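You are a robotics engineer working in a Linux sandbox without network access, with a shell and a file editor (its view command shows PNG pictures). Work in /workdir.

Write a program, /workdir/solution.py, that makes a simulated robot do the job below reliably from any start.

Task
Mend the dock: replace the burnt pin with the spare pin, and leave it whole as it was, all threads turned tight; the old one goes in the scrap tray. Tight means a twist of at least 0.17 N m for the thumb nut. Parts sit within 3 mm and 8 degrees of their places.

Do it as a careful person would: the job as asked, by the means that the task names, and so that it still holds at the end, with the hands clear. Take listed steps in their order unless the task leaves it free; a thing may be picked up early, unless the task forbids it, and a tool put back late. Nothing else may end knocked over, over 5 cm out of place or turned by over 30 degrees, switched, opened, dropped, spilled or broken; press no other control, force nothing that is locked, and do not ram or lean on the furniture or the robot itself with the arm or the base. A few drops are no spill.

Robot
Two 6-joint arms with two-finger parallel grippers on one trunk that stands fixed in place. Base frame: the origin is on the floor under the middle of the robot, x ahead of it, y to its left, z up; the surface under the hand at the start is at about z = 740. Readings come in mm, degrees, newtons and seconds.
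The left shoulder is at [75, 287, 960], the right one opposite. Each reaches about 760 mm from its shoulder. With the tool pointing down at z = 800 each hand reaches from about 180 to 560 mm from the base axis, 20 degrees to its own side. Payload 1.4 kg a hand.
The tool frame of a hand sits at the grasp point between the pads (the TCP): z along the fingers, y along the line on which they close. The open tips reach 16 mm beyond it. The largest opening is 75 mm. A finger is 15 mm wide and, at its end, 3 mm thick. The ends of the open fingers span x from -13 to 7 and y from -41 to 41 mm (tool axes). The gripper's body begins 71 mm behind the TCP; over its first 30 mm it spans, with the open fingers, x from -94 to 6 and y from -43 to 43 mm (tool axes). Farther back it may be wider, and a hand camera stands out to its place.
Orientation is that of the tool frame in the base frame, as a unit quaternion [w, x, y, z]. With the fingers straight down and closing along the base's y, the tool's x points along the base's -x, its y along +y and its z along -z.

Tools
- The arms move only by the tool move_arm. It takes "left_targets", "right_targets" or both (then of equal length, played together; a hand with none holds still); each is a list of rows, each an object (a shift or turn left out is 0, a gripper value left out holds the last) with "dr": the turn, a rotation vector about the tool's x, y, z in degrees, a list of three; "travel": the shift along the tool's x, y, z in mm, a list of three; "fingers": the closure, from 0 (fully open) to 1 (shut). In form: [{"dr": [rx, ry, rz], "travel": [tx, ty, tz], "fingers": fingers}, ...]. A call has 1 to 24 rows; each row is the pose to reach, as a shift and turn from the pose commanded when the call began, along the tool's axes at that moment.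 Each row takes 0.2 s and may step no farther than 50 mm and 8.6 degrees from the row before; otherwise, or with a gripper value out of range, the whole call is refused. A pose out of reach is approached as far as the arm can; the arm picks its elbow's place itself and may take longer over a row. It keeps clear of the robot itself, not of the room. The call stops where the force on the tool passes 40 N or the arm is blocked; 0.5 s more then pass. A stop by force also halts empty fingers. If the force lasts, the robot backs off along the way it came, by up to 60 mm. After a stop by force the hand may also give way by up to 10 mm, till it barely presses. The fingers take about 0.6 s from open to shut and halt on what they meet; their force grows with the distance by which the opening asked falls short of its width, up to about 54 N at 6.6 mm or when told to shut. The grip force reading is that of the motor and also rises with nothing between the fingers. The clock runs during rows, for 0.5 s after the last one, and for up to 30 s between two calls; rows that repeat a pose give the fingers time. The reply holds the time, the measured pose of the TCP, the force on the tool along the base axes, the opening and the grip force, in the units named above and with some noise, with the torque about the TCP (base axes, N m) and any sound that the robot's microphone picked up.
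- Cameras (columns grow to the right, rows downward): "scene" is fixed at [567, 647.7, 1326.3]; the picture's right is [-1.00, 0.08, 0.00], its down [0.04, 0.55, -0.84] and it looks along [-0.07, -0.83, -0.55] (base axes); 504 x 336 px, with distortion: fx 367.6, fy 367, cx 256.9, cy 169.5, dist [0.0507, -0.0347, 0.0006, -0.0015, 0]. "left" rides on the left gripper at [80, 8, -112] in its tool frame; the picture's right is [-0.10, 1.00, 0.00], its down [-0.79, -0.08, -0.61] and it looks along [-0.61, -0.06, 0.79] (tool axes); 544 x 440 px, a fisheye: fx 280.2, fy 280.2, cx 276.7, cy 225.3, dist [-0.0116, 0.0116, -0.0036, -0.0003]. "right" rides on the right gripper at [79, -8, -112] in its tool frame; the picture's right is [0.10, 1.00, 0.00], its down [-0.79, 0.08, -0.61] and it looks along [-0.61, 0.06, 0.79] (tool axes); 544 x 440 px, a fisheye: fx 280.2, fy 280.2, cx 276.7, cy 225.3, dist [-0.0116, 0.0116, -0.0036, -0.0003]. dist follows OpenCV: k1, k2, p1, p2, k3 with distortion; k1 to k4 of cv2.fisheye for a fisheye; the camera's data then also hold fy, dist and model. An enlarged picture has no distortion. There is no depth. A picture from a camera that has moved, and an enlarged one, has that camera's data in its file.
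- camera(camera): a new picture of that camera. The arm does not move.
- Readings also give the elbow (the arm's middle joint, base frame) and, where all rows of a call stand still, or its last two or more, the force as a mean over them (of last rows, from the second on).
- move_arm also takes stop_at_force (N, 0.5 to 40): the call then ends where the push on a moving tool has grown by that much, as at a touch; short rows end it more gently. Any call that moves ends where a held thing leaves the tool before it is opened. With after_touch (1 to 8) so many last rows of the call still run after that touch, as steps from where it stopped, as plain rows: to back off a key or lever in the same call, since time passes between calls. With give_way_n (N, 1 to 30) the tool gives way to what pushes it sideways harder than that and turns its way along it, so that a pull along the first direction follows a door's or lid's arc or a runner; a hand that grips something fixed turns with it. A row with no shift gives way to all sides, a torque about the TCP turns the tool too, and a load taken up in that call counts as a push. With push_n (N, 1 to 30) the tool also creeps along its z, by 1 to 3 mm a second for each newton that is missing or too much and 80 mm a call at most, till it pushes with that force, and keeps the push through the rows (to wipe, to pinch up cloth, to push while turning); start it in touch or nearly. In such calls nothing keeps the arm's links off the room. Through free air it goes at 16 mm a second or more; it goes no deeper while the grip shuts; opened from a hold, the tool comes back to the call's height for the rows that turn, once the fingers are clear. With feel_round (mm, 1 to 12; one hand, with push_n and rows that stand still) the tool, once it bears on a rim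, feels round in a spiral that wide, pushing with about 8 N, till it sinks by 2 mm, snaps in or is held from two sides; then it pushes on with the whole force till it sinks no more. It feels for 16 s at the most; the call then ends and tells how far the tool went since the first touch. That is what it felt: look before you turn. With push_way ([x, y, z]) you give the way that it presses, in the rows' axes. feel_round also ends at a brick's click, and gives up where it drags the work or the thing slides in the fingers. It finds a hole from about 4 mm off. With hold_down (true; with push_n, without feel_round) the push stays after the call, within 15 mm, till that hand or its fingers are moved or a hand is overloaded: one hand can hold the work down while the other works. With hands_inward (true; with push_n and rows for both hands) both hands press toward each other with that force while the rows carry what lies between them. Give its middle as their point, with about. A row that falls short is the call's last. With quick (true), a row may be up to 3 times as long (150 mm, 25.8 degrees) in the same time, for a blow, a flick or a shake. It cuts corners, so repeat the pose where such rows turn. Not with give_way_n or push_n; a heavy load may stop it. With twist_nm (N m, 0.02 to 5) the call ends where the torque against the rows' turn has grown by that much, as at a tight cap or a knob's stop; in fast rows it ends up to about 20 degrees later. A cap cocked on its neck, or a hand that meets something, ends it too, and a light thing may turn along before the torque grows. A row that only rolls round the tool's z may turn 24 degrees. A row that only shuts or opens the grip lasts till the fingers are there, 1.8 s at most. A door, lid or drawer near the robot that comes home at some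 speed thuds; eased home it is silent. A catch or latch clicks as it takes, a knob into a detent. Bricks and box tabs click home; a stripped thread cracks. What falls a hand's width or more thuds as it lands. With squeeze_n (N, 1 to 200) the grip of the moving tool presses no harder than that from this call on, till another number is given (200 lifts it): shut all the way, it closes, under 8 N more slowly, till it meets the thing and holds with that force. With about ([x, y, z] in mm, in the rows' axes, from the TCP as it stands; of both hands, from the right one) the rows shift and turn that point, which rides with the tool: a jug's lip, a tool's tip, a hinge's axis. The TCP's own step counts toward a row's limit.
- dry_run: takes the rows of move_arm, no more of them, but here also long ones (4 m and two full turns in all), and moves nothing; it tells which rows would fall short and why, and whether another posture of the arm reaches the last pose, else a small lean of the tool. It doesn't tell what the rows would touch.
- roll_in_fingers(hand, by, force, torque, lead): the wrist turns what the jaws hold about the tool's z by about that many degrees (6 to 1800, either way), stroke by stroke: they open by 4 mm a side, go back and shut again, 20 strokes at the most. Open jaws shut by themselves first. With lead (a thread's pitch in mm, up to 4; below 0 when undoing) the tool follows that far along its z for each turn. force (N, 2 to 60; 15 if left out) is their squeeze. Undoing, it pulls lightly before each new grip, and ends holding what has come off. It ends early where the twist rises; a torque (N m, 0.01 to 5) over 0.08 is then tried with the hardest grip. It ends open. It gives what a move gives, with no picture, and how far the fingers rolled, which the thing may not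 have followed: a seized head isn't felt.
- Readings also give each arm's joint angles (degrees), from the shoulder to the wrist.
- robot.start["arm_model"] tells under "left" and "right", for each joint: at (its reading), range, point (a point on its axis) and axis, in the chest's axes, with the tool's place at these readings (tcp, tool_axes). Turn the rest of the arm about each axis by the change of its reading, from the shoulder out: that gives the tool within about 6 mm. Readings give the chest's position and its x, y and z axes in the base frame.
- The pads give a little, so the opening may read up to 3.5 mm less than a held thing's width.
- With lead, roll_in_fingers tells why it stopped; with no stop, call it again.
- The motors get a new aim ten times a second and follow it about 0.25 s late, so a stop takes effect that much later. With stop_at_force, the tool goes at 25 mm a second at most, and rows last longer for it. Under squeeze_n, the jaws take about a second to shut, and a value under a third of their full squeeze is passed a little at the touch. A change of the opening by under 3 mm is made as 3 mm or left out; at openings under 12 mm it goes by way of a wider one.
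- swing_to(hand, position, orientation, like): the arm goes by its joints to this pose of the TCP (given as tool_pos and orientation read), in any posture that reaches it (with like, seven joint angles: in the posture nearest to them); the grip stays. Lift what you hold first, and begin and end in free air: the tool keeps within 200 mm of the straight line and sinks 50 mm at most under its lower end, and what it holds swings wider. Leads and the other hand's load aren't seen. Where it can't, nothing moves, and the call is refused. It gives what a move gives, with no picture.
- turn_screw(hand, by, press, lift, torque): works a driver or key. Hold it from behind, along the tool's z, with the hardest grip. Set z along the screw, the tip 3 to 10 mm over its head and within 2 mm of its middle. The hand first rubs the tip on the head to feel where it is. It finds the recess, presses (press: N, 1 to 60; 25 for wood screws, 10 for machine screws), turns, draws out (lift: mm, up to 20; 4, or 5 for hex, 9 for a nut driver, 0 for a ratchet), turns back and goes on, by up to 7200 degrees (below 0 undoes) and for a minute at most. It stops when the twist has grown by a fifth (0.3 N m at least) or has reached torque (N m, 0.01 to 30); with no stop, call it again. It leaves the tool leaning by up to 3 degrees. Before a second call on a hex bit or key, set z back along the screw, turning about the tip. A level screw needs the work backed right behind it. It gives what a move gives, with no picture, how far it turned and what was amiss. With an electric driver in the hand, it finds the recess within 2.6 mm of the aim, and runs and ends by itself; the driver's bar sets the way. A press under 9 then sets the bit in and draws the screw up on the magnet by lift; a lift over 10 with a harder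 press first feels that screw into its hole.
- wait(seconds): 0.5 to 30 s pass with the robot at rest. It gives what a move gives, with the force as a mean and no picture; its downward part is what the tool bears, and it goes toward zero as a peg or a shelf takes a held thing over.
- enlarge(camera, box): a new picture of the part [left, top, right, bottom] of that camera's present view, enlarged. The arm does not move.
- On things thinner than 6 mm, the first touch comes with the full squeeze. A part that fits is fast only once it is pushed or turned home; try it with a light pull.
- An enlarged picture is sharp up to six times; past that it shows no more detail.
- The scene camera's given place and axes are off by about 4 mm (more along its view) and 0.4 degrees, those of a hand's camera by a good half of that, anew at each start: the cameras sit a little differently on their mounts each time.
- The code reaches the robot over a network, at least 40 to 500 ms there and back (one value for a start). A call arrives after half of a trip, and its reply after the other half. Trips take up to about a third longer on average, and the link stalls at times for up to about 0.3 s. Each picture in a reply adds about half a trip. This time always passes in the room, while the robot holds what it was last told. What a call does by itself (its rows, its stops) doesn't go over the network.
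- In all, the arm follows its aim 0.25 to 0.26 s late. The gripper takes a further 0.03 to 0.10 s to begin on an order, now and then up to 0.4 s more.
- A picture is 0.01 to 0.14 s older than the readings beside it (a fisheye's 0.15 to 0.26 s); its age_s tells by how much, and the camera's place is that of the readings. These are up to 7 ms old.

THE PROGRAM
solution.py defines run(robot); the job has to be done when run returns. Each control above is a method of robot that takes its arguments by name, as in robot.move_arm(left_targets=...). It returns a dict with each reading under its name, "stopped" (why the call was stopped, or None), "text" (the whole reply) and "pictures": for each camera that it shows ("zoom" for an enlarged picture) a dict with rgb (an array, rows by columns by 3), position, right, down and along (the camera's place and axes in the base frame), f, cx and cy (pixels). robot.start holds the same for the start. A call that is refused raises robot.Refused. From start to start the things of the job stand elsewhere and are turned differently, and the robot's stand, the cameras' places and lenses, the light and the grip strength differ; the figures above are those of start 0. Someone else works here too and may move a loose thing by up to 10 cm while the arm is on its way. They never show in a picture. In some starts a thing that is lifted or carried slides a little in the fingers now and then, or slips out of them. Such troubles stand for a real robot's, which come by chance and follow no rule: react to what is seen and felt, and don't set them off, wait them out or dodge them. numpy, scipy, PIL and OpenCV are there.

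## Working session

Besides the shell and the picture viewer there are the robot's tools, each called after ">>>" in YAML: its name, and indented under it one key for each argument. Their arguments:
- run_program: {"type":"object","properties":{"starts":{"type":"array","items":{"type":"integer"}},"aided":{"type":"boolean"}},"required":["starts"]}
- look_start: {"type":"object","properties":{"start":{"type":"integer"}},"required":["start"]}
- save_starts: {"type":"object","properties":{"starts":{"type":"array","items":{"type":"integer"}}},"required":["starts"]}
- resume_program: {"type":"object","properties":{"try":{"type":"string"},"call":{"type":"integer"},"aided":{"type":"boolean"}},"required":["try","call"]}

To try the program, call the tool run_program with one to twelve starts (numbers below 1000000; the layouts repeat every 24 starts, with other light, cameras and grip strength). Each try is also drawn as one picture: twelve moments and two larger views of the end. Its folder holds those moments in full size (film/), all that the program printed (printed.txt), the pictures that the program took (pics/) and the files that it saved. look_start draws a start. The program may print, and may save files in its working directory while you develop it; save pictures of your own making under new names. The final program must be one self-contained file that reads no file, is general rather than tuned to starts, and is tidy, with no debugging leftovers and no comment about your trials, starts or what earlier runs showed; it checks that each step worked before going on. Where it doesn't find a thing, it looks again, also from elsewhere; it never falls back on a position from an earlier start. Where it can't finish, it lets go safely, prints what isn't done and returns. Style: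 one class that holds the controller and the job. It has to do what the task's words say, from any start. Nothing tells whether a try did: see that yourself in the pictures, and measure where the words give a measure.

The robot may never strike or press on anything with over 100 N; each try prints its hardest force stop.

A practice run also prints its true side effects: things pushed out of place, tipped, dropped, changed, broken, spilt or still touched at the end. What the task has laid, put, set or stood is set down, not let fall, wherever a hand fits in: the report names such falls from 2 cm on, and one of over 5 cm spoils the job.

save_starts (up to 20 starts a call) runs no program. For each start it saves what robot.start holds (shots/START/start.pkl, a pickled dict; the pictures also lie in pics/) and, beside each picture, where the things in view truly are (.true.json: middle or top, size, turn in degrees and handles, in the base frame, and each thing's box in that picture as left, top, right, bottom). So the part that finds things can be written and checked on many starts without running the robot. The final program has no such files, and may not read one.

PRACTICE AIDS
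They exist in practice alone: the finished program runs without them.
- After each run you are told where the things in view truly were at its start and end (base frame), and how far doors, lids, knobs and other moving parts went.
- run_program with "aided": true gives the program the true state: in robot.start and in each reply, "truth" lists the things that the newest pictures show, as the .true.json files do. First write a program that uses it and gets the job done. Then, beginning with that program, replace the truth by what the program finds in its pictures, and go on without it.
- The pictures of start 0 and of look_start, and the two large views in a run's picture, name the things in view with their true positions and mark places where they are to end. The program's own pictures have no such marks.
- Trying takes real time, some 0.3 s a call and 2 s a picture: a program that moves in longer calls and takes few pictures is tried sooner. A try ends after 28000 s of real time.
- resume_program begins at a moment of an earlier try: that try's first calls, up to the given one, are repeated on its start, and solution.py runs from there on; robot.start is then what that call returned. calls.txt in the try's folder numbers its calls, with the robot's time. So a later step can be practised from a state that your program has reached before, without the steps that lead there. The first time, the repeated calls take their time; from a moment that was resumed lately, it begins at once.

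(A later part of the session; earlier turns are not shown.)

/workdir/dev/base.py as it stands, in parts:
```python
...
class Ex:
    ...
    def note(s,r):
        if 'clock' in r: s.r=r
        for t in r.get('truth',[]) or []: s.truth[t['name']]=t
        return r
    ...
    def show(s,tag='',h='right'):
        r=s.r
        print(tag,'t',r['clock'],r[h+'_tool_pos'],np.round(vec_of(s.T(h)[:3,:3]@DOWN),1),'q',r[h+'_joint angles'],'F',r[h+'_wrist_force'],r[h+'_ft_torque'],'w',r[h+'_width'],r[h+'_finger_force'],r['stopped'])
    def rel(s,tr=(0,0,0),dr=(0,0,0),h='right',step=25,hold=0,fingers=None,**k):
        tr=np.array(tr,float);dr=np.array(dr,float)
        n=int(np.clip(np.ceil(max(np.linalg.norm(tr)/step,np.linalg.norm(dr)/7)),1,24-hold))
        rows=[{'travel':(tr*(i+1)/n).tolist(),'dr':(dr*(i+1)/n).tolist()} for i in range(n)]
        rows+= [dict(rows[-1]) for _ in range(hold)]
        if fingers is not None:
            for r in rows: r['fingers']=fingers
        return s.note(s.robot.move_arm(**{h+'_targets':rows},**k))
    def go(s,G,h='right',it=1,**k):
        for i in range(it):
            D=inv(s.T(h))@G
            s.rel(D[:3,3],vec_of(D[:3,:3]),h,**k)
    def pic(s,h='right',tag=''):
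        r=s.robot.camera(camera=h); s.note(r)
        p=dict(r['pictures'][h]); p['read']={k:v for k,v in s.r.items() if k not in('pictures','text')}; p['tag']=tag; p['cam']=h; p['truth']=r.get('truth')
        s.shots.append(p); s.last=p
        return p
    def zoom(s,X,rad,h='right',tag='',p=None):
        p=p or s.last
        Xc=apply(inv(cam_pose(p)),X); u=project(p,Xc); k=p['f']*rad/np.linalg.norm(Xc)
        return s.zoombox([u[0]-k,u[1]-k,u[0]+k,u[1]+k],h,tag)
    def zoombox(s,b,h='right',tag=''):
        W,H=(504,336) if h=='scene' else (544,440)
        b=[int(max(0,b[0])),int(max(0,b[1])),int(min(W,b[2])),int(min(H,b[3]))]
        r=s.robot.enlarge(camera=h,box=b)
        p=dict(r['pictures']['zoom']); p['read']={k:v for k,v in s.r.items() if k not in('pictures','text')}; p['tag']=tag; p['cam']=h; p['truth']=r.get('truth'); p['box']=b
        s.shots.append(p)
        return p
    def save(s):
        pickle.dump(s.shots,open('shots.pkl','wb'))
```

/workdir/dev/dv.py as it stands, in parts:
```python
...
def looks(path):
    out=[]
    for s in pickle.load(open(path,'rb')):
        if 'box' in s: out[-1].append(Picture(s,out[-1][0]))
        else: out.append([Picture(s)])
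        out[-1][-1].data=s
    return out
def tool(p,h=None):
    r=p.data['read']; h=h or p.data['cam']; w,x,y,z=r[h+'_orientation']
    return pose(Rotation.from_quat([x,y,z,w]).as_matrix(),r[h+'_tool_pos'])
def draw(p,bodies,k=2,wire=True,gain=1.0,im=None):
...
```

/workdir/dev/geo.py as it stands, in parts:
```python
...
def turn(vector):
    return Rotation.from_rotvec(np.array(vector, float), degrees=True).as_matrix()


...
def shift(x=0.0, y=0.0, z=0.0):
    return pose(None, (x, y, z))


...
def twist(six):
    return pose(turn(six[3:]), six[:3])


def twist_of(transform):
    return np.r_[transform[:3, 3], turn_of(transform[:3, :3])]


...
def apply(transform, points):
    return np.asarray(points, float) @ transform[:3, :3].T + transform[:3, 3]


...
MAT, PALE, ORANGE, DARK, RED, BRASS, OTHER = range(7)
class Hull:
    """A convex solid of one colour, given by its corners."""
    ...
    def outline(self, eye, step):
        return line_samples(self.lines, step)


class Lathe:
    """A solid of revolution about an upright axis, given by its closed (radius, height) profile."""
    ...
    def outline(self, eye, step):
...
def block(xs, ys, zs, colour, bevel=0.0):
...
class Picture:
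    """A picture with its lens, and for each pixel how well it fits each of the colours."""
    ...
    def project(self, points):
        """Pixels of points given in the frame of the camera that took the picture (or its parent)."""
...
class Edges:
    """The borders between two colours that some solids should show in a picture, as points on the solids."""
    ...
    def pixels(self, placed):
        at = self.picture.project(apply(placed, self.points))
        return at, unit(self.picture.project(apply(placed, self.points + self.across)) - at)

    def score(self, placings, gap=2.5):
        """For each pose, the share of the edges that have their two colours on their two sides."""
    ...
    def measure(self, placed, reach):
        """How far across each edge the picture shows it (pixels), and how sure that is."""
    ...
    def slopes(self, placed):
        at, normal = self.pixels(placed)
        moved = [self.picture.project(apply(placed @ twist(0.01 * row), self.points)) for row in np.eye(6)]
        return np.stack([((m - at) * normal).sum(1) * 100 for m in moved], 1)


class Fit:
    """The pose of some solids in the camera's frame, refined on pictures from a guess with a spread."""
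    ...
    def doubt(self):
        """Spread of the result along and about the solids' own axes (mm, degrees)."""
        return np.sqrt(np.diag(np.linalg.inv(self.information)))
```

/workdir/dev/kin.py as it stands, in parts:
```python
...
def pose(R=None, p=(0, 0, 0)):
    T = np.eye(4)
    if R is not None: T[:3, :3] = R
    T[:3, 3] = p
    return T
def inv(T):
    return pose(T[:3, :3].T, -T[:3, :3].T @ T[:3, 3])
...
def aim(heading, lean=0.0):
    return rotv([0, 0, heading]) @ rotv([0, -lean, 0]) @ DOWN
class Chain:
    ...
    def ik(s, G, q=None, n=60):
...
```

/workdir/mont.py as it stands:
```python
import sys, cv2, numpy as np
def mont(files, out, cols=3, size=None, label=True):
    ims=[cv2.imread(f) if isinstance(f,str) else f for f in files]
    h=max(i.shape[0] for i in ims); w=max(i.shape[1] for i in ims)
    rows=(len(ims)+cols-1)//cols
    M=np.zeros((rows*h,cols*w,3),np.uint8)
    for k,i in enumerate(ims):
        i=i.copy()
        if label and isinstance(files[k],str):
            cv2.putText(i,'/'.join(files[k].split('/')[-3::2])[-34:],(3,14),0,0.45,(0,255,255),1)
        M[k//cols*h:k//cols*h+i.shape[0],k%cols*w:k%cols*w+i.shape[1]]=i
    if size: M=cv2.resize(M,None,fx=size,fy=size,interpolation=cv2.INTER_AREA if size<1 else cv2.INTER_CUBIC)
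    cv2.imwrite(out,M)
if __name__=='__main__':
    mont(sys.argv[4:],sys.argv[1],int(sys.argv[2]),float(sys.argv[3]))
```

View /tmp/a.png

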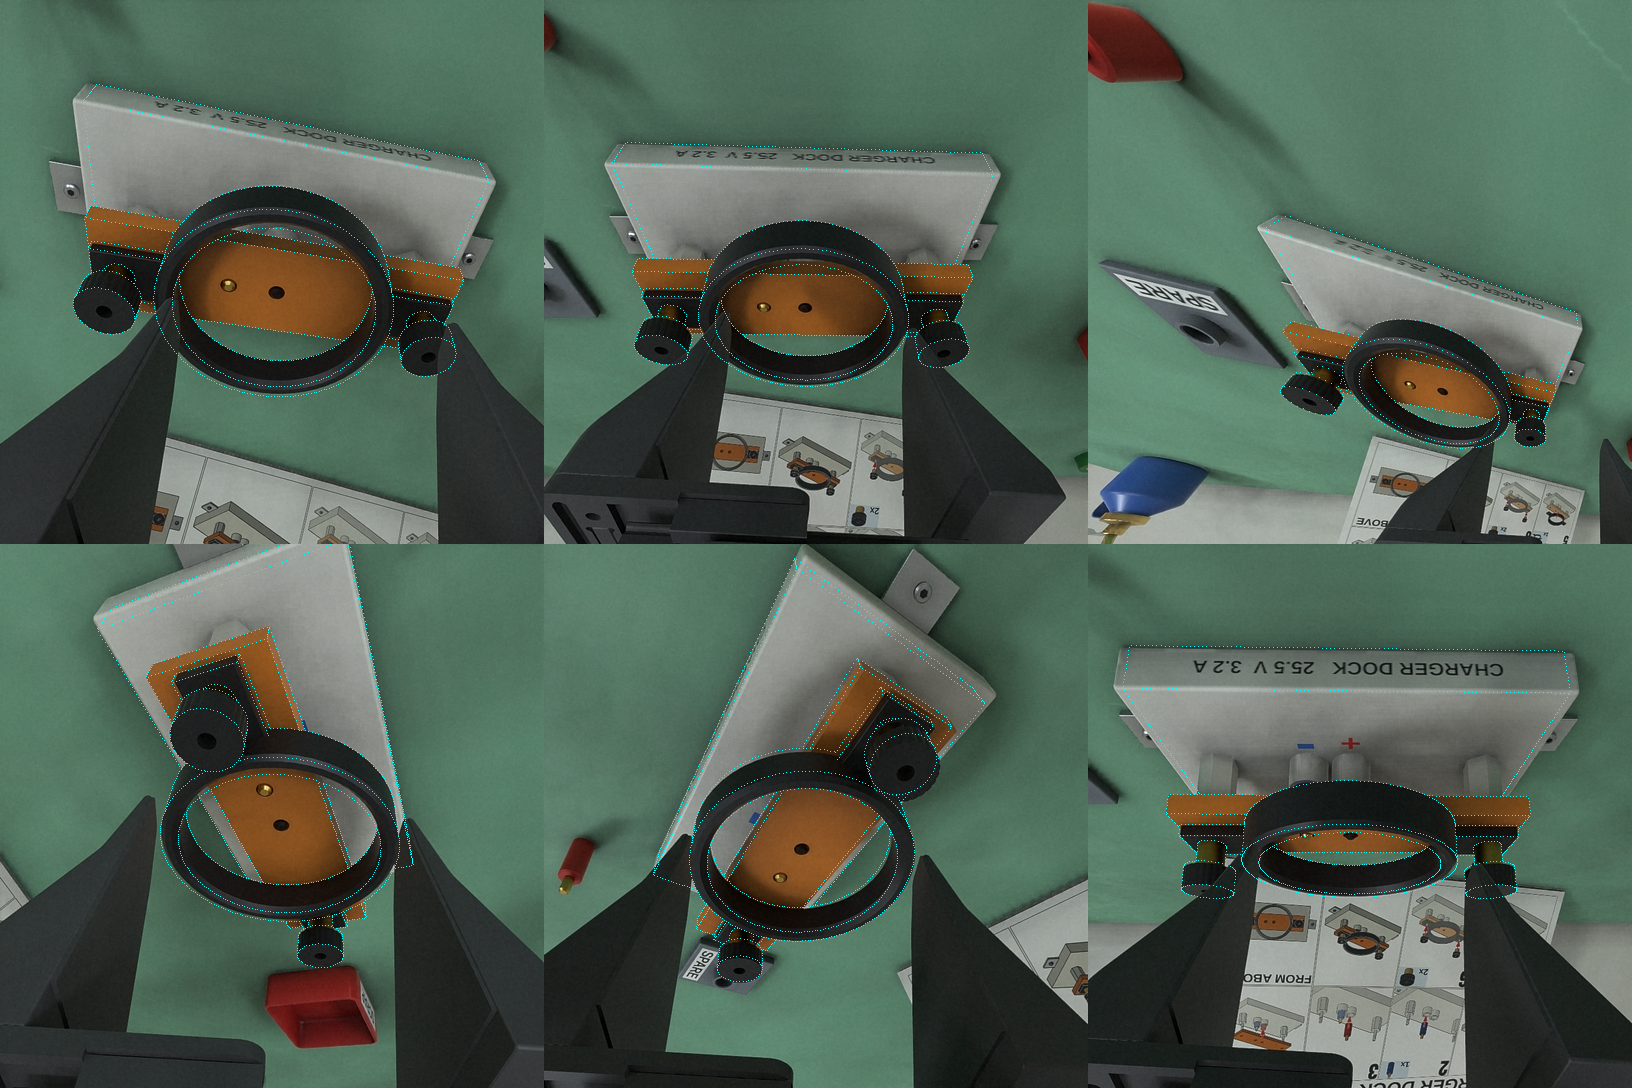

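```bash
cd /workdir/dev; cat > t4.py <<'EOF'
from dv import *
from kin import Chain
L=looks('../runs/004_start0/shots.pkl')
c=Chain(pickle.load(open('../shots/0/start.pkl','rb'))['arm_model']['right'])
BR=[block((-24,24),(-86,86),(54,64),ORANGE)]
RING=[Lathe([(45,64),(54,64),(54,81),(52,83),(49,83),(45,79)],DARK)]+[block((-13,13),s,(64,70),DARK) for s in ((-84,-50),(50,84))]
BASE=[block((-55,55),(-100,100),(0,22),PALE,1.5)]
NUT=[x for y in (-72,72) for x in (Lathe([(0,83),(12.5,83),(12.5,95),(0,95)],DARK,(0,y)),Lathe([(0,70),(7,70),(7,83),(0,83)],BRASS,(0,y)))]
D=shift(500,-150,740)
for s in range(12):
    d=pickle.load(open(f'../shots/{s}/start.pkl','rb'))
    o=[]
    for h in ('right','left'):
        p=Picture(d['pictures'][h]); p.data={'read':d,'cam':h}
        o.append(twist_of(inv(tool(p))@p.given))
    print(*o)
M=twist([80,-8.5,-111.3,-30.6,-27.75,81])
for l in L[:9]:
    p=l[0]; G=inv(p.given)@D
    e=Edges(p,BR+RING+NUT+BASE,G,[])
    H=[pose(turn((a,b,c)))@G for a in np.arange(-8,8.1,.8) for b in np.arange(-8,8.1,.8) for c in (-3,0,3)]
    S=H[e.score(H,4).argmax()]
    f=Fit([p],BR+RING+NUT+BASE,G,[20]*3+[6]*3,start=S)
    f=Fit(l,BR+RING+NUT+BASE,G,[20]*3+[6]*3,start=f.pose)
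    C=D@inv(f.pose); q=np.array(p.data['read']['right_joint angles'])[[0,1,3,4,5,6]]
    q0,_=c.ik(p.given@inv(M),q); q1,_=c.ik(C@inv(M),q)
    print('%.2f'%f.share,q,q0-q,q1-q0,p.given[:3,3]-(tool(p)@M)[:3,3])
EOF
time python3 t4.py
```

```text
[  79.91   -8.55 -111.21  -30.61  -27.79   81.01] [  78.81    6.82 -112.11  -28.49  -31.33   91.69]
[  78.73   -7.51 -111.14  -30.63  -27.66   81.25] [  79.44    8.64 -112.31  -28.5   -31.35   91.8 ]
[  79.1    -7.05 -111.32  -30.55  -27.8    81.08] [  79.91    8.05 -112.42  -28.46  -31.55   91.75]
[  78.98   -7.5  -111.29  -30.6   -27.79   81.14] [  79.46    8.22 -112.04  -28.5   -31.38   91.71]
[  80.18   -7.39 -111.55  -30.58  -27.81   81.12] [  79.91    7.44 -112.06  -28.47  -31.4    91.73]
[  79.7    -6.7  -111.3   -30.5   -27.73   80.98] [  80.13    8.15 -112.15  -28.46  -31.38   91.63]
[  80.4    -8.16 -111.43  -30.49  -27.68   81.06] [  79.71    7.03 -112.13  -28.44  -31.4    91.75]
[  80.42   -8.4  -111.24  -30.64  -27.8    80.98] [  79.43    7.16 -112.18  -28.49  -31.43   91.71]
[  78.95   -7.71 -111.47  -30.6   -27.7    80.99] [  79.31    8.43 -111.83  -28.47  -31.48   91.74]
[  79.24   -8.27 -111.29  -30.42  -27.84   81.06] [  78.81    7.14 -112.22  -28.44  -31.34   91.72]
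[  79.04   -8.37 -111.29  -30.61  -27.74   81.09] [  78.84    8.19 -111.98  -28.46  -31.47   91.73]
[  79.98   -8.59 -111.35  -30.61  -27.61   81.12] [  79.07    7.39 -112.08  -28.35  -31.33   91.77]
0.56 [20.7 37.  70.7 67.1 90.9 10.8] [ 0.02 -0.05  0.09 -0.06 -0.01 -0.01] [ 0.23 -2.65  3.83 -3.94 -0.23  4.87] [ 0.12 -0.38 -0.01]
0.56 [20.3 36.5 83.7 46.2 95.2 19.5] [-0.07 -0.04  0.01 -0.05 -0.07 -0.02] [ 0.35 -2.85  4.26 -4.45 -0.34  4.48] [-0.16 -0.11  0.02]
0.68 [10.3 32.8 89.4 43.2 92.2 10.2] [ 0.    0.03 -0.03 -0.07  0.03  0.06] [ 0.37 -3.24  4.5  -4.52  0.19  4.56] [-0.07 -0.07  0.02]
0.70 [28.7 39.1 79.1 42.2 94.6 12.7] [ 0.01 -0.04  0.13 -0.16  0.09  0.01] [ 0.69 -3.33  5.07 -4.93  0.15  4.75] [-0.2  -0.43 -0.12]
0.59 [ 13.6  37.9  76.1  60.6  81.9 -55.8] [-0.02 -0.33  0.47 -0.25 -0.    0.  ] [ 1.13 -4.05  5.78 -5.47  1.64  5.93] [-0.89 -0.55  0.18]
0.48 [23.  43.4 66.5 69.  99.6 82.9] [-0.15 -0.09  0.07 -0.16 -0.   -0.11] [ 0.16 -3.78  6.26 -5.85 -0.25  4.6 ] [ 0.78 -0.87  0.09]
0.55 [ 26.   16.7 120.6  10.8 104.7  21.7] [-0.15 -0.09  0.02 -0.1  -0.    0.03] [ 1.   -2.78  3.34 -3.7   0.64  4.84] [ 0.23 -0.33 -0.06]
0.54 [24.1 19.6 98.3 52.4 94.  23.4] [-0.   -0.01  0.01 -0.03 -0.02  0.03] [ 0.95 -3.3   4.08 -4.36  0.39  4.99] [-0.21  0.05 -0.03]
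0.58 [24.1 19.6 98.3 52.4 94.  23.4] [ 0.04 -0.02  0.01 -0.02  0.02  0.02] [ 0.58 -3.33  4.3  -4.72 -0.09  4.48] [-0.33  0.13 -0.03]
real	0m5.179s
user	0m7.072s
sys	0m0.706s
```

```bash
cd /workdir/dev; cat > e2.py <<'EOF'
def run(robot):
    e=Ex(robot)
    e.go(pose(aim(0,0),[330,-150,900]),it=2); e.show()
    e.go(pose(aim(-90,50),[350,60,930]),h='left',it=2); e.show(h='left')
    e.pic('left'); e.zoom([335,-112,905],35,'left'); e.zoom([335,-150,960],150,'left')
    e.pic('scene'); e.zoom([335,-150,990],150,'scene')
    e.go(pose(aim(0,0),[270,150,990]),h='left')
    e.go(pose(aim(-30,-20),[300,-400,900]),it=2); e.show()
    for f in (0,0.33,0.66,0.85,1.0):
        e.rel(fingers=f,hold=4); e.show()
        e.pic(); e.zoombox([180,150,380,350]) 
        if f>0.5: e.zoombox([230,160,320,250])
    e.rel(fingers=0,hold=2)
    rng=np.random.default_rng(0); log=[]
    e.go(pose(aim(20,15),[480,-250,900]),it=2)
    pos=np.zeros(6)
    for i in range(60):
        new=rng.normal(size=6)*[2,2,2,.5,.5,.5]*(1 if i<30 else .4); d=new-pos; pos=new
        e.rel(d[:3],d[3:],hold=1); log.append((d,{k:v for k,v in e.r.items() if k not in('pictures','truth')}))
        if i%10==9:
            e.note(robot.wait(seconds=1.5)); log.append((d*0,{k:v for k,v in e.r.items() if k not in('pictures','truth')}))
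    pickle.dump(log,open('log.pkl','wb'))
    e.save()
EOF
cat kin.py base.py e2.py > ../solution.py
```

```text
(no output)
```

>>> run_program:
  starts: [0]
  aided: true

```text
start 0: the program ran to its end; ended at 104 s after 99 calls; force stops 0; side effects: none; picture: runs/005_start0/film.png
truly, at the start (base frame, mm): spare pin middle [400.0, -263.0, 762.0], turned 66.0 degrees; insulating bridge middle [500.0, -150.0, 799.0], turned -90.0 degrees; dock ring middle [500.0, -150.0, 814.0], turned -90.0 degrees; thumb nut middle [500.0, -78.0, 823.0], turned -90.0 degrees; thumb nut middle [500.0, -222.0, 823.0], turned -90.0 degrees; dock scrap top [560.0, 150.0, 744.0], turned -90.0 degrees; spares board middle [540.0, -350.0, 750.0], turned -90.0 degrees; scrap tray middle [560.0, 150.0, 757.0], turned -90.0 degrees
truly, at the end (base frame, mm): spare pin middle [400.0, -263.0, 762.0], turned 66.0 degrees; insulating bridge middle [500.0, -150.0, 799.0], turned -90.0 degrees; dock ring middle [500.0, -150.0, 814.0], turned -90.0 degrees; thumb nut middle [500.0, -78.0, 823.0], turned -90.0 degrees; thumb nut middle [500.0, -222.0, 823.0], turned -90.0 degrees; dock scrap top [560.0, 150.0, 744.0], turned -90.0 degrees; spares board middle [540.0, -350.0, 750.0], turned -90.0 degrees; scrap tray middle [560.0, 150.0, 757.0], turned -90.0 degrees; leaflet middle [840.0, -110.0, 873.0], turned -107.0 degrees
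 t 2.6 [329.7, -148.9, 899.4] [-0.3 -0.2 -0.3] q [25.8, 18.9, 0.0, 101.0, 60.1, 90.3, 26.2] F [-0.2, -0.5, 0.0] [0.07, 0.01, 0.04] w 75.0 0.1 None
 t 7.0 [350.2, 59.5, 930.5] [-39.1 -39.2 -83.6] q [26.0, 6.7, 0.0, 117.0, 28.5, 46.5, -52.6] F [-0.6, -1.0, -1.0] [-0.01, -0.01, -0.01] w 75.0 0.1 None
 t 15.0 [300.1, -400.0, 900.1] [  5.2  19.8 -29.7] q [-24.6, 28.4, 0.0, 94.4, 77.4, 88.2, 5.1] F [-1.6, 0.9, -0.7] [0.04, -0.07, 0.01] w 75.0 0.1 None
 t 16.6 [300.1, -400.2, 900.2] [  5.4  19.7 -29.8] q [-24.7, 28.3, 0.0, 94.4, 77.4, 88.1, 5.1] F [-0.2, -0.3, -0.4] [0.01, -0.03, -0.02] w 75.0 0.1 None
 t 18.7 [300.5, -400.4, 900.2] [  5.4  19.9 -29.6] q [-24.7, 28.6, 0.0, 94.1, 77.6, 88.1, 4.9] F [-0.9, -0.5, 0.1] [-0.01, -0.01, -0.02] w 50.0 0.0 None
 t 20.8 [300.3, -400.8, 900.1] [  5.   20.  -29.7] q [-24.6, 28.6, 0.0, 94.1, 77.6, 88.4, 5.2] F [-0.8, 0.5, 0.2] [0.02, -0.04, -0.03] w 26.0 0.1 None
 t 23.0 [300.0, -400.6, 899.8] [  5.1  20.  -29.8] q [-24.7, 28.6, 0.0, 94.2, 77.6, 88.4, 5.2] F [0.5, -0.4, 0.1] [0.0, 0.01, 0.02] w 11.0 0.0 None
 t 25.3 [300.0, -400.6, 899.8] [  5.1  20.  -29.8] q [-24.7, 28.6, 0.0, 94.2, 77.6, 88.3, 5.2] F [-0.7, 0.2, 0.7] [0.03, 0.02, 0.02] w 0.0 41.9 None
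```

```bash
cd /workdir; P=runs/005_start0/pics; ls $P/*.png | tail -n +4 | tr '\n' ' '; python3 - <<'EOF'
import glob,cv2,numpy as np
from mont import mont
F=sorted(glob.glob('runs/005_start0/pics/*.png'))[3:]
g=lambda f:(255*(cv2.imread(f)/255.)**0.6).astype(np.uint8)
mont([g(F[i]) for i in (1,2,4,6,10,11)],'/tmp/a.png',3)
EOF
```

```text
runs/005_start0/pics/006_left.png runs/005_start0/pics/007_zoom.png runs/005_start0/pics/008_zoom.png runs/005_start0/pics/009_scene.png runs/005_start0/pics/010_zoom.png runs/005_start0/pics/016_right.png runs/005_start0/pics/017_zoom.png runs/005_start0/pics/019_right.png runs/005_start0/pics/020_zoom.png runs/005_start0/pics/023_right.png runs/005_start0/pics/024_zoom.png runs/005_start0/pics/025_zoom.png runs/005_start0/pics/027_right.png runs/005_start0/pics/028_zoom.png runs/005_start0/pics/029_zoom.png runs/005_start0/pics/031_right.png runs/005_start0/pics/032_zoom.png runs/005_start0/pics/033_zoom.png 
```

View /tmp/a.png

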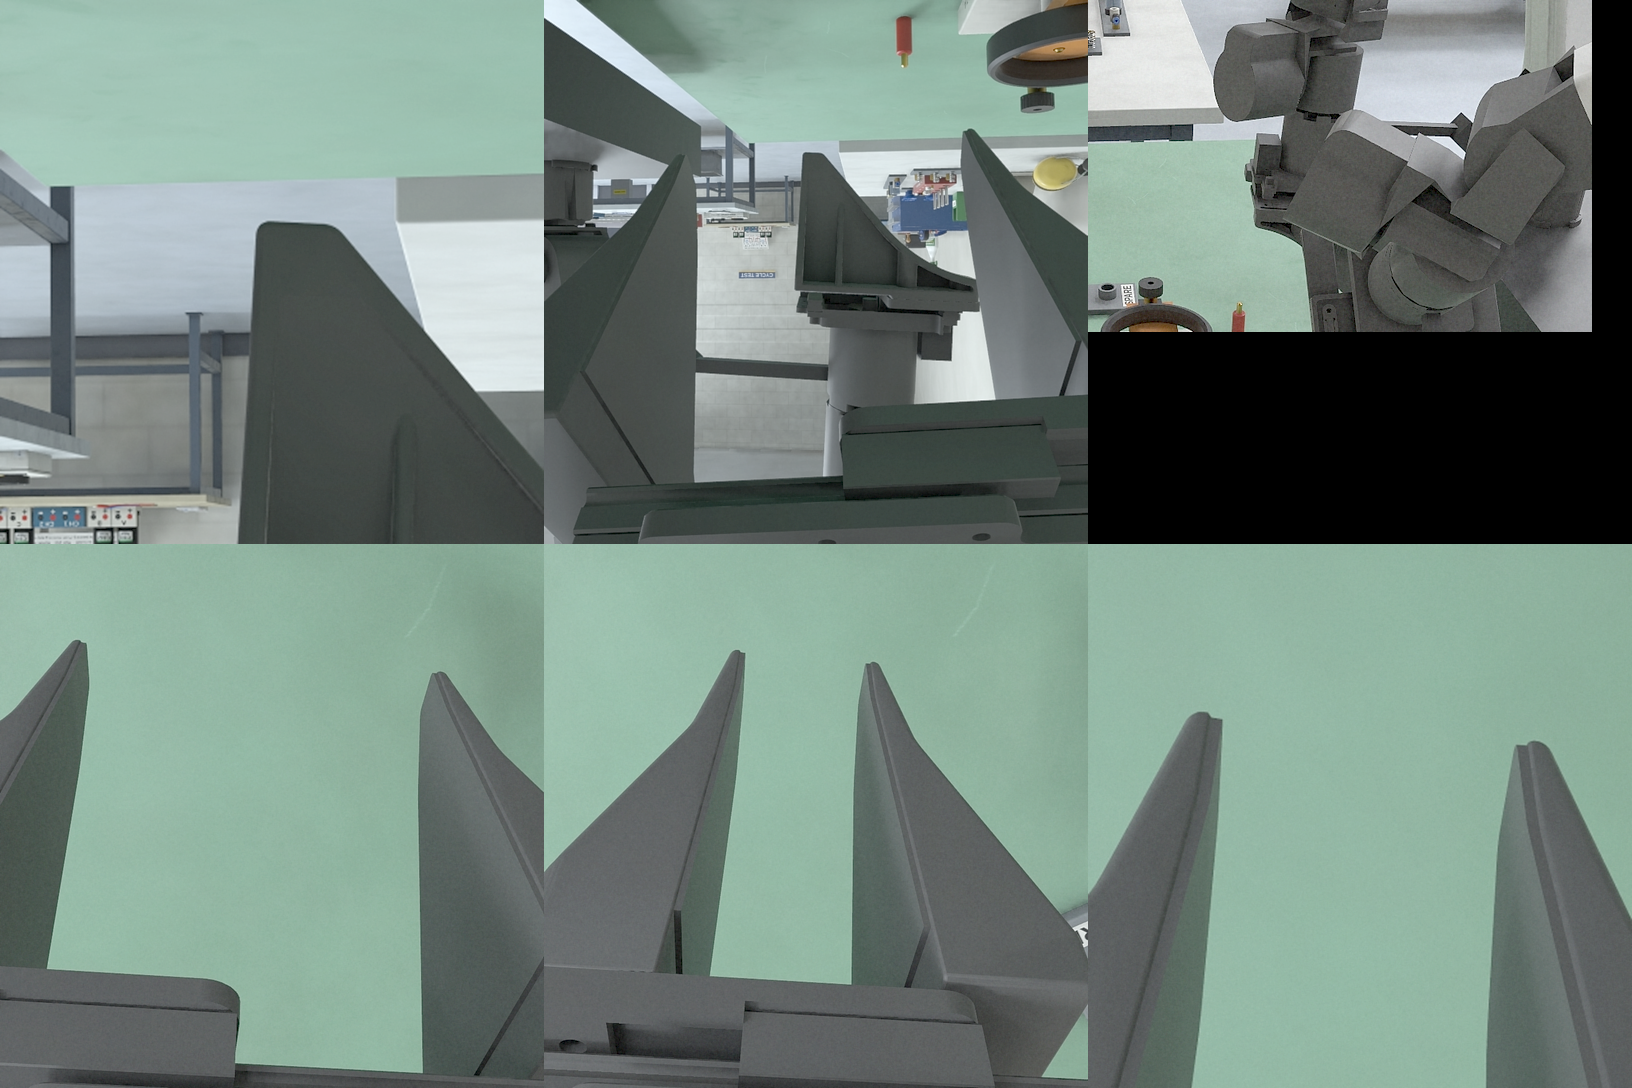

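```bash
cd /workdir/dev; cat > dims.py <<'EOF'
from dv import *
from scipy.spatial import cKDTree
def dense(solids,eye):
    o=[s.outline(eye,0.4) for s in solids if s.colour!=OTHER]
    return np.vstack([a for a,b in o]),np.vstack([b for a,b in o])
def fitdims(obs,poses,P,free,spread,reaches=(6,4,3,2,2),sig=3.0,quiet=False):
    """obs: dicts pics, model(P)->solids, key, others(P)->list ; poses: key->pose"""
    keys=list(poses); n=len(free); N=n+6*len(keys); P=dict(P); P0=dict(P); g=dict(poses)
    for reach in reaches:
        A=[];b=[];w=[]
        for o in obs:
            T=poses[o['key']]; S=o['model'](P); eye=inv(T)[:3,3]
            D0,T0=dense(S,eye); alt={}
            for k in free:
                D1,T1=dense(o['model']({**P,k:P[k]+0.05}),eye)
                if D1.shape!=D0.shape or np.abs(D1-D0).max()>1e-9: alt[k]=(cKDTree(np.c_[D1,np.abs(T1)*2]),D1,T1)
            t0=cKDTree(D0)
            for p in o['pics']:
                e=Edges(p,S,T,o['others'](P) if 'others' in o else [])
                if not len(e.points): continue
                off,sure=e.measure(T,reach); J=np.zeros((len(off),N)); i=n+6*keys.index(o['key']); J[:,i:i+6]=e.slopes(T)
                at,nor=e.pixels(T); tg=np.abs(T0[t0.query(e.points)[1]])*2
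                def foot(tr,D,Tn):
                    j=tr.query(np.c_[e.points,tg])[1]; return D[j]+Tn[j]*((e.points-D[j])*Tn[j]).sum(1)[:,None]
                f0=p.project(apply(T,foot(cKDTree(np.c_[D0,np.abs(T0)*2]),D0,T0)))
                for k,a in alt.items():
                    J[:,free.index(k)]=((p.project(apply(T,foot(*a)))-f0)*nor).sum(1)/0.05
                A.append(J);b.append(off);w.append(sure)
        A=np.vstack(A);b=np.hstack(b);w=np.hstack(w)
        pr=np.r_[np.full(n,sig),np.tile(spread,len(keys))]**-2.0
        away=np.r_[[P[k]-P0[k] for k in free],np.hstack([twist_of(inv(g[k])@poses[k]) for k in keys])]
        x=np.zeros(N)
        for width in np.geomspace(reach+1,max(.8,reach/3),6):
            ww=w/(1+((b-A@x)/width)**2)**2; H=(A.T*ww)@A+np.diag(pr); x=np.linalg.solve(H,(A.T*ww)@b-pr*away)
        for i,k in enumerate(free): P[k]+=x[i]
        for i,k in enumerate(keys): poses[k]=poses[k]@twist(x[n+6*i:n+6*i+6])
        r=(b-A@x)[w>.3]
        if not quiet: print('reach',reach,'n',len(r),'of',len(b),'med %.2f'%np.median(np.abs(r)),'in %.2f'%(np.abs(r)<1.2).mean())
    sd=np.sqrt(np.diag(np.linalg.inv(H)))
    print(', '.join('%s=%.2f(%.2f)'%(k,P[k],sd[i]) for i,k in enumerate(free)))
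    return P
EOF
cat > t5.py <<'EOF'
from dims import *
L=looks('../runs/005_start0/shots.pkl')[2:]
M=twist([79.5,-8,-111.3,-30.6,-27.75,81.05])
def fingers(P,w):
    out=[]
    for s in (-1,1):
        def sec(z,xf,xb,t,tb,i=0): return [(x,s*(w/2+y),z) for x,y in ((xf,i),(xb,i),(xf,t),(xb,tb))]
        out.append(Hull(sec(16,6,P['xb0'],P['t0'],P['t0'],P['i0'])+sec(P['z1'],P['xf1'],P['xb1'],P['t1'],P['t0'],P['i1']),DARK))
        out.append(Hull(sec(P['z1'],P['xf1'],P['xb1'],P['t1'],P['t0'],P['i1'])+sec(-55,7,P['xb2'],P['t2'],P['t0'],P['i2']),DARK))
    return out
P=dict(xb0=-5,t0=3,z1=-8,xf1=6.5,xb1=-25,t1=7,xb2=-70,t2=33,i0=0,i1=0,i2=0)
body=[block((-94,8),(-70,70),(-100,-55),OTHER)]
obs=[dict(pics=l,model=lambda P,w=l[0].data['read']['right_width']:fingers(P,w),key=0,others=lambda P:[(body,inv(M))]) for l in L]
poses={0:inv(M)}
P=fitdims(obs,poses,P,list(P),[3,3,3,.2,.2,.2],reaches=(20,14,10,6,4,3,2),sig=8)
print(twist_of(inv(poses[0])))
mont([draw(l[-1],[(fingers(P,l[0].data['read']['right_width']),poses[0])],1,gain=.6) for l in L[::2]],'/tmp/a.png',3)
EOF
time python3 t5.py
```

```text
reach 20 n 1616 of 2503 med 0.98 in 0.56
reach 14 n 2160 of 2682 med 1.71 in 0.39
reach 10 n 2011 of 2534 med 1.38 in 0.46
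reach 6 n 1896 of 2559 med 0.82 in 0.59
reach 4 n 1735 of 2592 med 0.60 in 0.69
reach 3 n 1617 of 2511 med 0.53 in 0.71
reach 2 n 1506 of 2429 med 0.45 in 0.72
xb0=-6.86(0.40), t0=2.82(0.02), z1=-16.68(0.26), xf1=5.73(0.20), xb1=-32.06(1.12), t1=8.68(0.05), xb2=-68.96(7.84), t2=24.91(0.19), i0=-0.05(0.02), i1=0.30(0.24), i2=5.48(3.87)
[  79.34   -6.82 -111.16  -30.24  -27.63   81.05]
real	0m4.542s
user	0m4.328s
sys	0m0.352s
```

View /tmp/a.png

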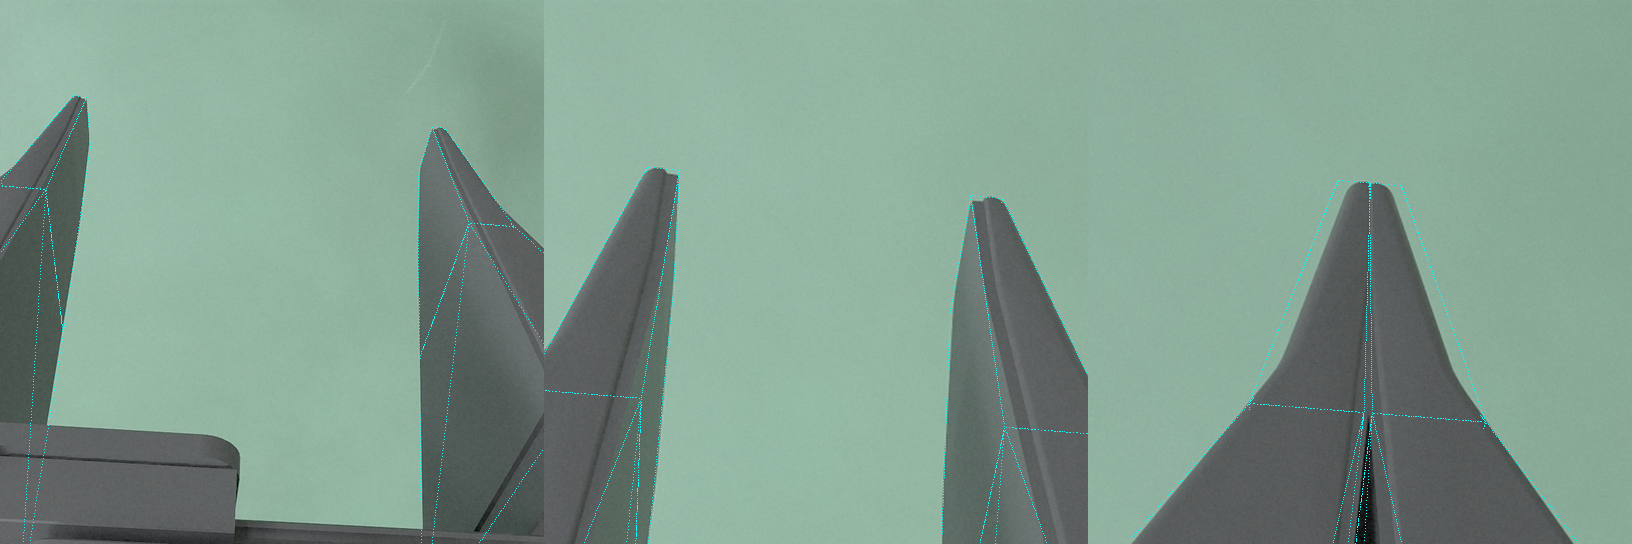

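```bash
cd /workdir/dev; cat >> t5.py <<'EOF'
obs=obs[:4]
P=dict(xb0=-6,t0=2.8,z1=-12,xf1=6,xb1=-28,t1=7.5,xb2=-69,t2=25,i0=0,i1=0,i2=3)
P=fitdims(obs,poses,P,['xb0','t0','z1','xf1','xb1','t1','t2','i1','i2'],[3,3,3,.05,.05,.05],reaches=(10,6,4,3,2,2),sig=4,quiet=True)
print(twist_of(inv(poses[0])))
mont([draw(l[-1],[(fingers(P,l[0].data['read']['right_width']),poses[0])],1,gain=.6) for l in L[1:4]],'/tmp/a.png',3)
for h in ('right','left'):
  R=[]
  for s in range(12):
    d=pickle.load(open(f'../shots/{s}/start.pkl','rb')); p=Picture(d['pictures'][h]); p.data={'read':d,'cam':h}
    G=inv(p.given)@tool(p)
    f=Fit([p],fingers(P,75),G,[3,3,3,.05,.05,.05],[(body,G)])
    R.append(twist_of(inv(f.pose))); print(h,s,'%.2f'%f.share,R[-1],f.doubt()[:3])
  print(np.mean(R,0),np.std(R,0))
EOF
time python3 t5.py | tail -n +10
cat > t6.py <<'EOF'
from dv import *
from kin import Chain
c=Chain(pickle.load(open('../shots/0/start.pkl','rb'))['arm_model']['right'])
log=pickle.load(open('../runs/005_start0/log.pkl','rb'))
def rd(r):
    w,x,y,z=r['right_orientation']; return pose(Rotation.from_quat([x,y,z,w]).as_matrix(),r['right_tool_pos'])
cmd=rd(log[0][1]); Q=[];C=[]
for i,(d,r) in enumerate(log):
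    if i: cmd=cmd@twist(d)
    q0=np.array(r['right_joint angles'])[[0,1,3,4,5,6]]
    Q.append(c.ik(rd(r),q0+1)[0]); C.append(c.ik(cmd,q0+1)[0])
Q=np.array(Q);C=np.array(C)
W,H=300,300; im=np.full((2*H,3*W,3),255,np.uint8)
for j in range(6):
    for i in range(1,len(Q)):
        x=C[i,j]-Q[i-1,j]; y=Q[i,j]-Q[i-1,j]; k=60
        cv2.circle(im,(int(j%3*W+W/2+x*k),int(j//3*H+H/2-y*k)),2,(0,0,255) if not log[i][0].any() else (0,0,0),-1)
    cv2.line(im,(j%3*W,j//3*H+H//2),(j%3*W+W,j//3*H+H//2),(200,200,200)); cv2.line(im,(j%3*W,j//3*H+H),(j%3*W+W,j//3*H),(200,200,200))
    lag=C[:,j]-Q[:,j]; dq=np.r_[0,np.diff(Q[:,j])]
    print(j,'lag up %.2f sd %.2f, down %.2f sd %.2f'%(lag[dq>.2].mean(),lag[dq>.2].std(),lag[dq<-.2].mean(),lag[dq<-.2].std()))
cv2.imwrite('/tmp/b.png',im)
EOF
python3 t6.py
```

```text
xb0=-6.37(0.37), t0=2.94(0.03), z1=-11.69(0.19), xf1=6.15(0.13), xb1=-27.14(0.28), t1=7.71(0.03), t2=24.96(0.07), i1=0.11(0.03), i2=3.00(4.00)
[  79.69   -6.69 -111.36  -30.19  -27.7    80.99]
right 0 0.68 [  80.03   -6.81 -110.72  -30.6   -27.79   81.01] [0.21 0.09 0.52]
right 1 0.80 [  79.45   -7.69 -112.07  -30.62  -27.67   81.23] [0.18 0.09 0.47]
right 2 0.53 [  75.29   -6.14 -107.43  -30.56  -27.8    81.09] [0.23 0.12 0.6 ]
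right 3 0.81 [  77.84   -7.99 -109.22  -30.59  -27.79   81.13] [0.15 0.08 0.39]
right 4 0.71 [  82.69   -8.26 -112.68  -30.58  -27.81   81.12] [0.2  0.09 0.5 ]
right 5 0.72 [  82.53  -10.17 -111.99  -30.51  -27.73   80.99] [0.21 0.09 0.5 ]
right 6 0.70 [  82.43   -4.99 -117.47  -30.5   -27.67   81.06] [0.2  0.09 0.51]
right 7 0.74 [  82.3    -5.12 -113.09  -30.64  -27.8    80.99] [0.21 0.1  0.53]
right 8 0.64 [  75.41   -9.43 -105.06  -30.61  -27.7    81.  ] [0.3  0.11 0.73]
right 9 0.83 [  79.07   -3.71 -114.03  -30.42  -27.83   81.06] [0.17 0.08 0.43]
right 10 0.69 [  78.02   -7.57 -109.3   -30.61  -27.74   81.09] [0.17 0.09 0.46]
right 11 0.65 [  80.65   -8.16 -109.29  -30.6   -27.61   81.11] [0.23 0.1  0.56]
[  79.64   -7.17 -111.03  -30.57  -27.74   81.07] [2.53 1.81 3.13 0.06 0.07 0.07]
left 0 0.73 [  78.92    6.64 -107.78  -28.49  -31.33   91.7 ] [0.16 0.09 0.41]
left 1 0.62 [  78.97    7.92 -111.49  -28.49  -31.35   91.79] [0.21 0.1  0.5 ]
left 2 0.63 [  77.65    9.91 -111.81  -28.46  -31.53   91.76] [0.22 0.11 0.51]
left 3 0.61 [  79.84    7.39 -112.52  -28.5   -31.38   91.71] [0.2  0.1  0.52]
left 4 0.56 [  80.58   11.42 -111.97  -28.46  -31.4    91.73] [0.21 0.1  0.52]
left 5 0.62 [  78.75    7.32 -112.32  -28.46  -31.38   91.63] [0.19 0.1  0.47]
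left 6 0.64 [  81.88    9.57 -111.04  -28.44  -31.39   91.75] [0.19 0.1  0.45]
left 7 0.67 [  77.95    7.01 -110.06  -28.49  -31.42   91.72] [0.17 0.09 0.43]
left 8 0.52 [  79.59    7.81 -111.33  -28.48  -31.48   91.75] [0.24 0.11 0.57]
left 9 0.86 [  79.61    7.49 -111.33  -28.44  -31.35   91.72] [0.16 0.08 0.39]
left 10 0.60 [  80.04    5.24 -109.17  -28.46  -31.46   91.74] [0.2  0.1  0.48]
left 11 0.64 [  76.86    9.77 -111.84  -28.35  -31.33   91.77] [0.19 0.1  0.47]
[  79.22    8.12 -111.06  -28.46  -31.4    91.73] [1.3  1.64 1.33 0.04 0.06 0.04]
0 lag up 0.07 sd 0.10, down -0.15 sd 0.13
1 lag up 0.22 sd 0.21, down -0.38 sd 0.15
2 lag up -0.19 sd 0.17, down -0.39 sd 0.26
3 lag up 0.34 sd 0.23, down 0.17 sd 0.19
4 lag up 0.30 sd 0.13, down 0.03 sd 0.18
5 lag up 0.40 sd 0.07, down 0.15 sd 0.12
real	0m7.105s
user	0m6.919s
sys	0m0.327s
```

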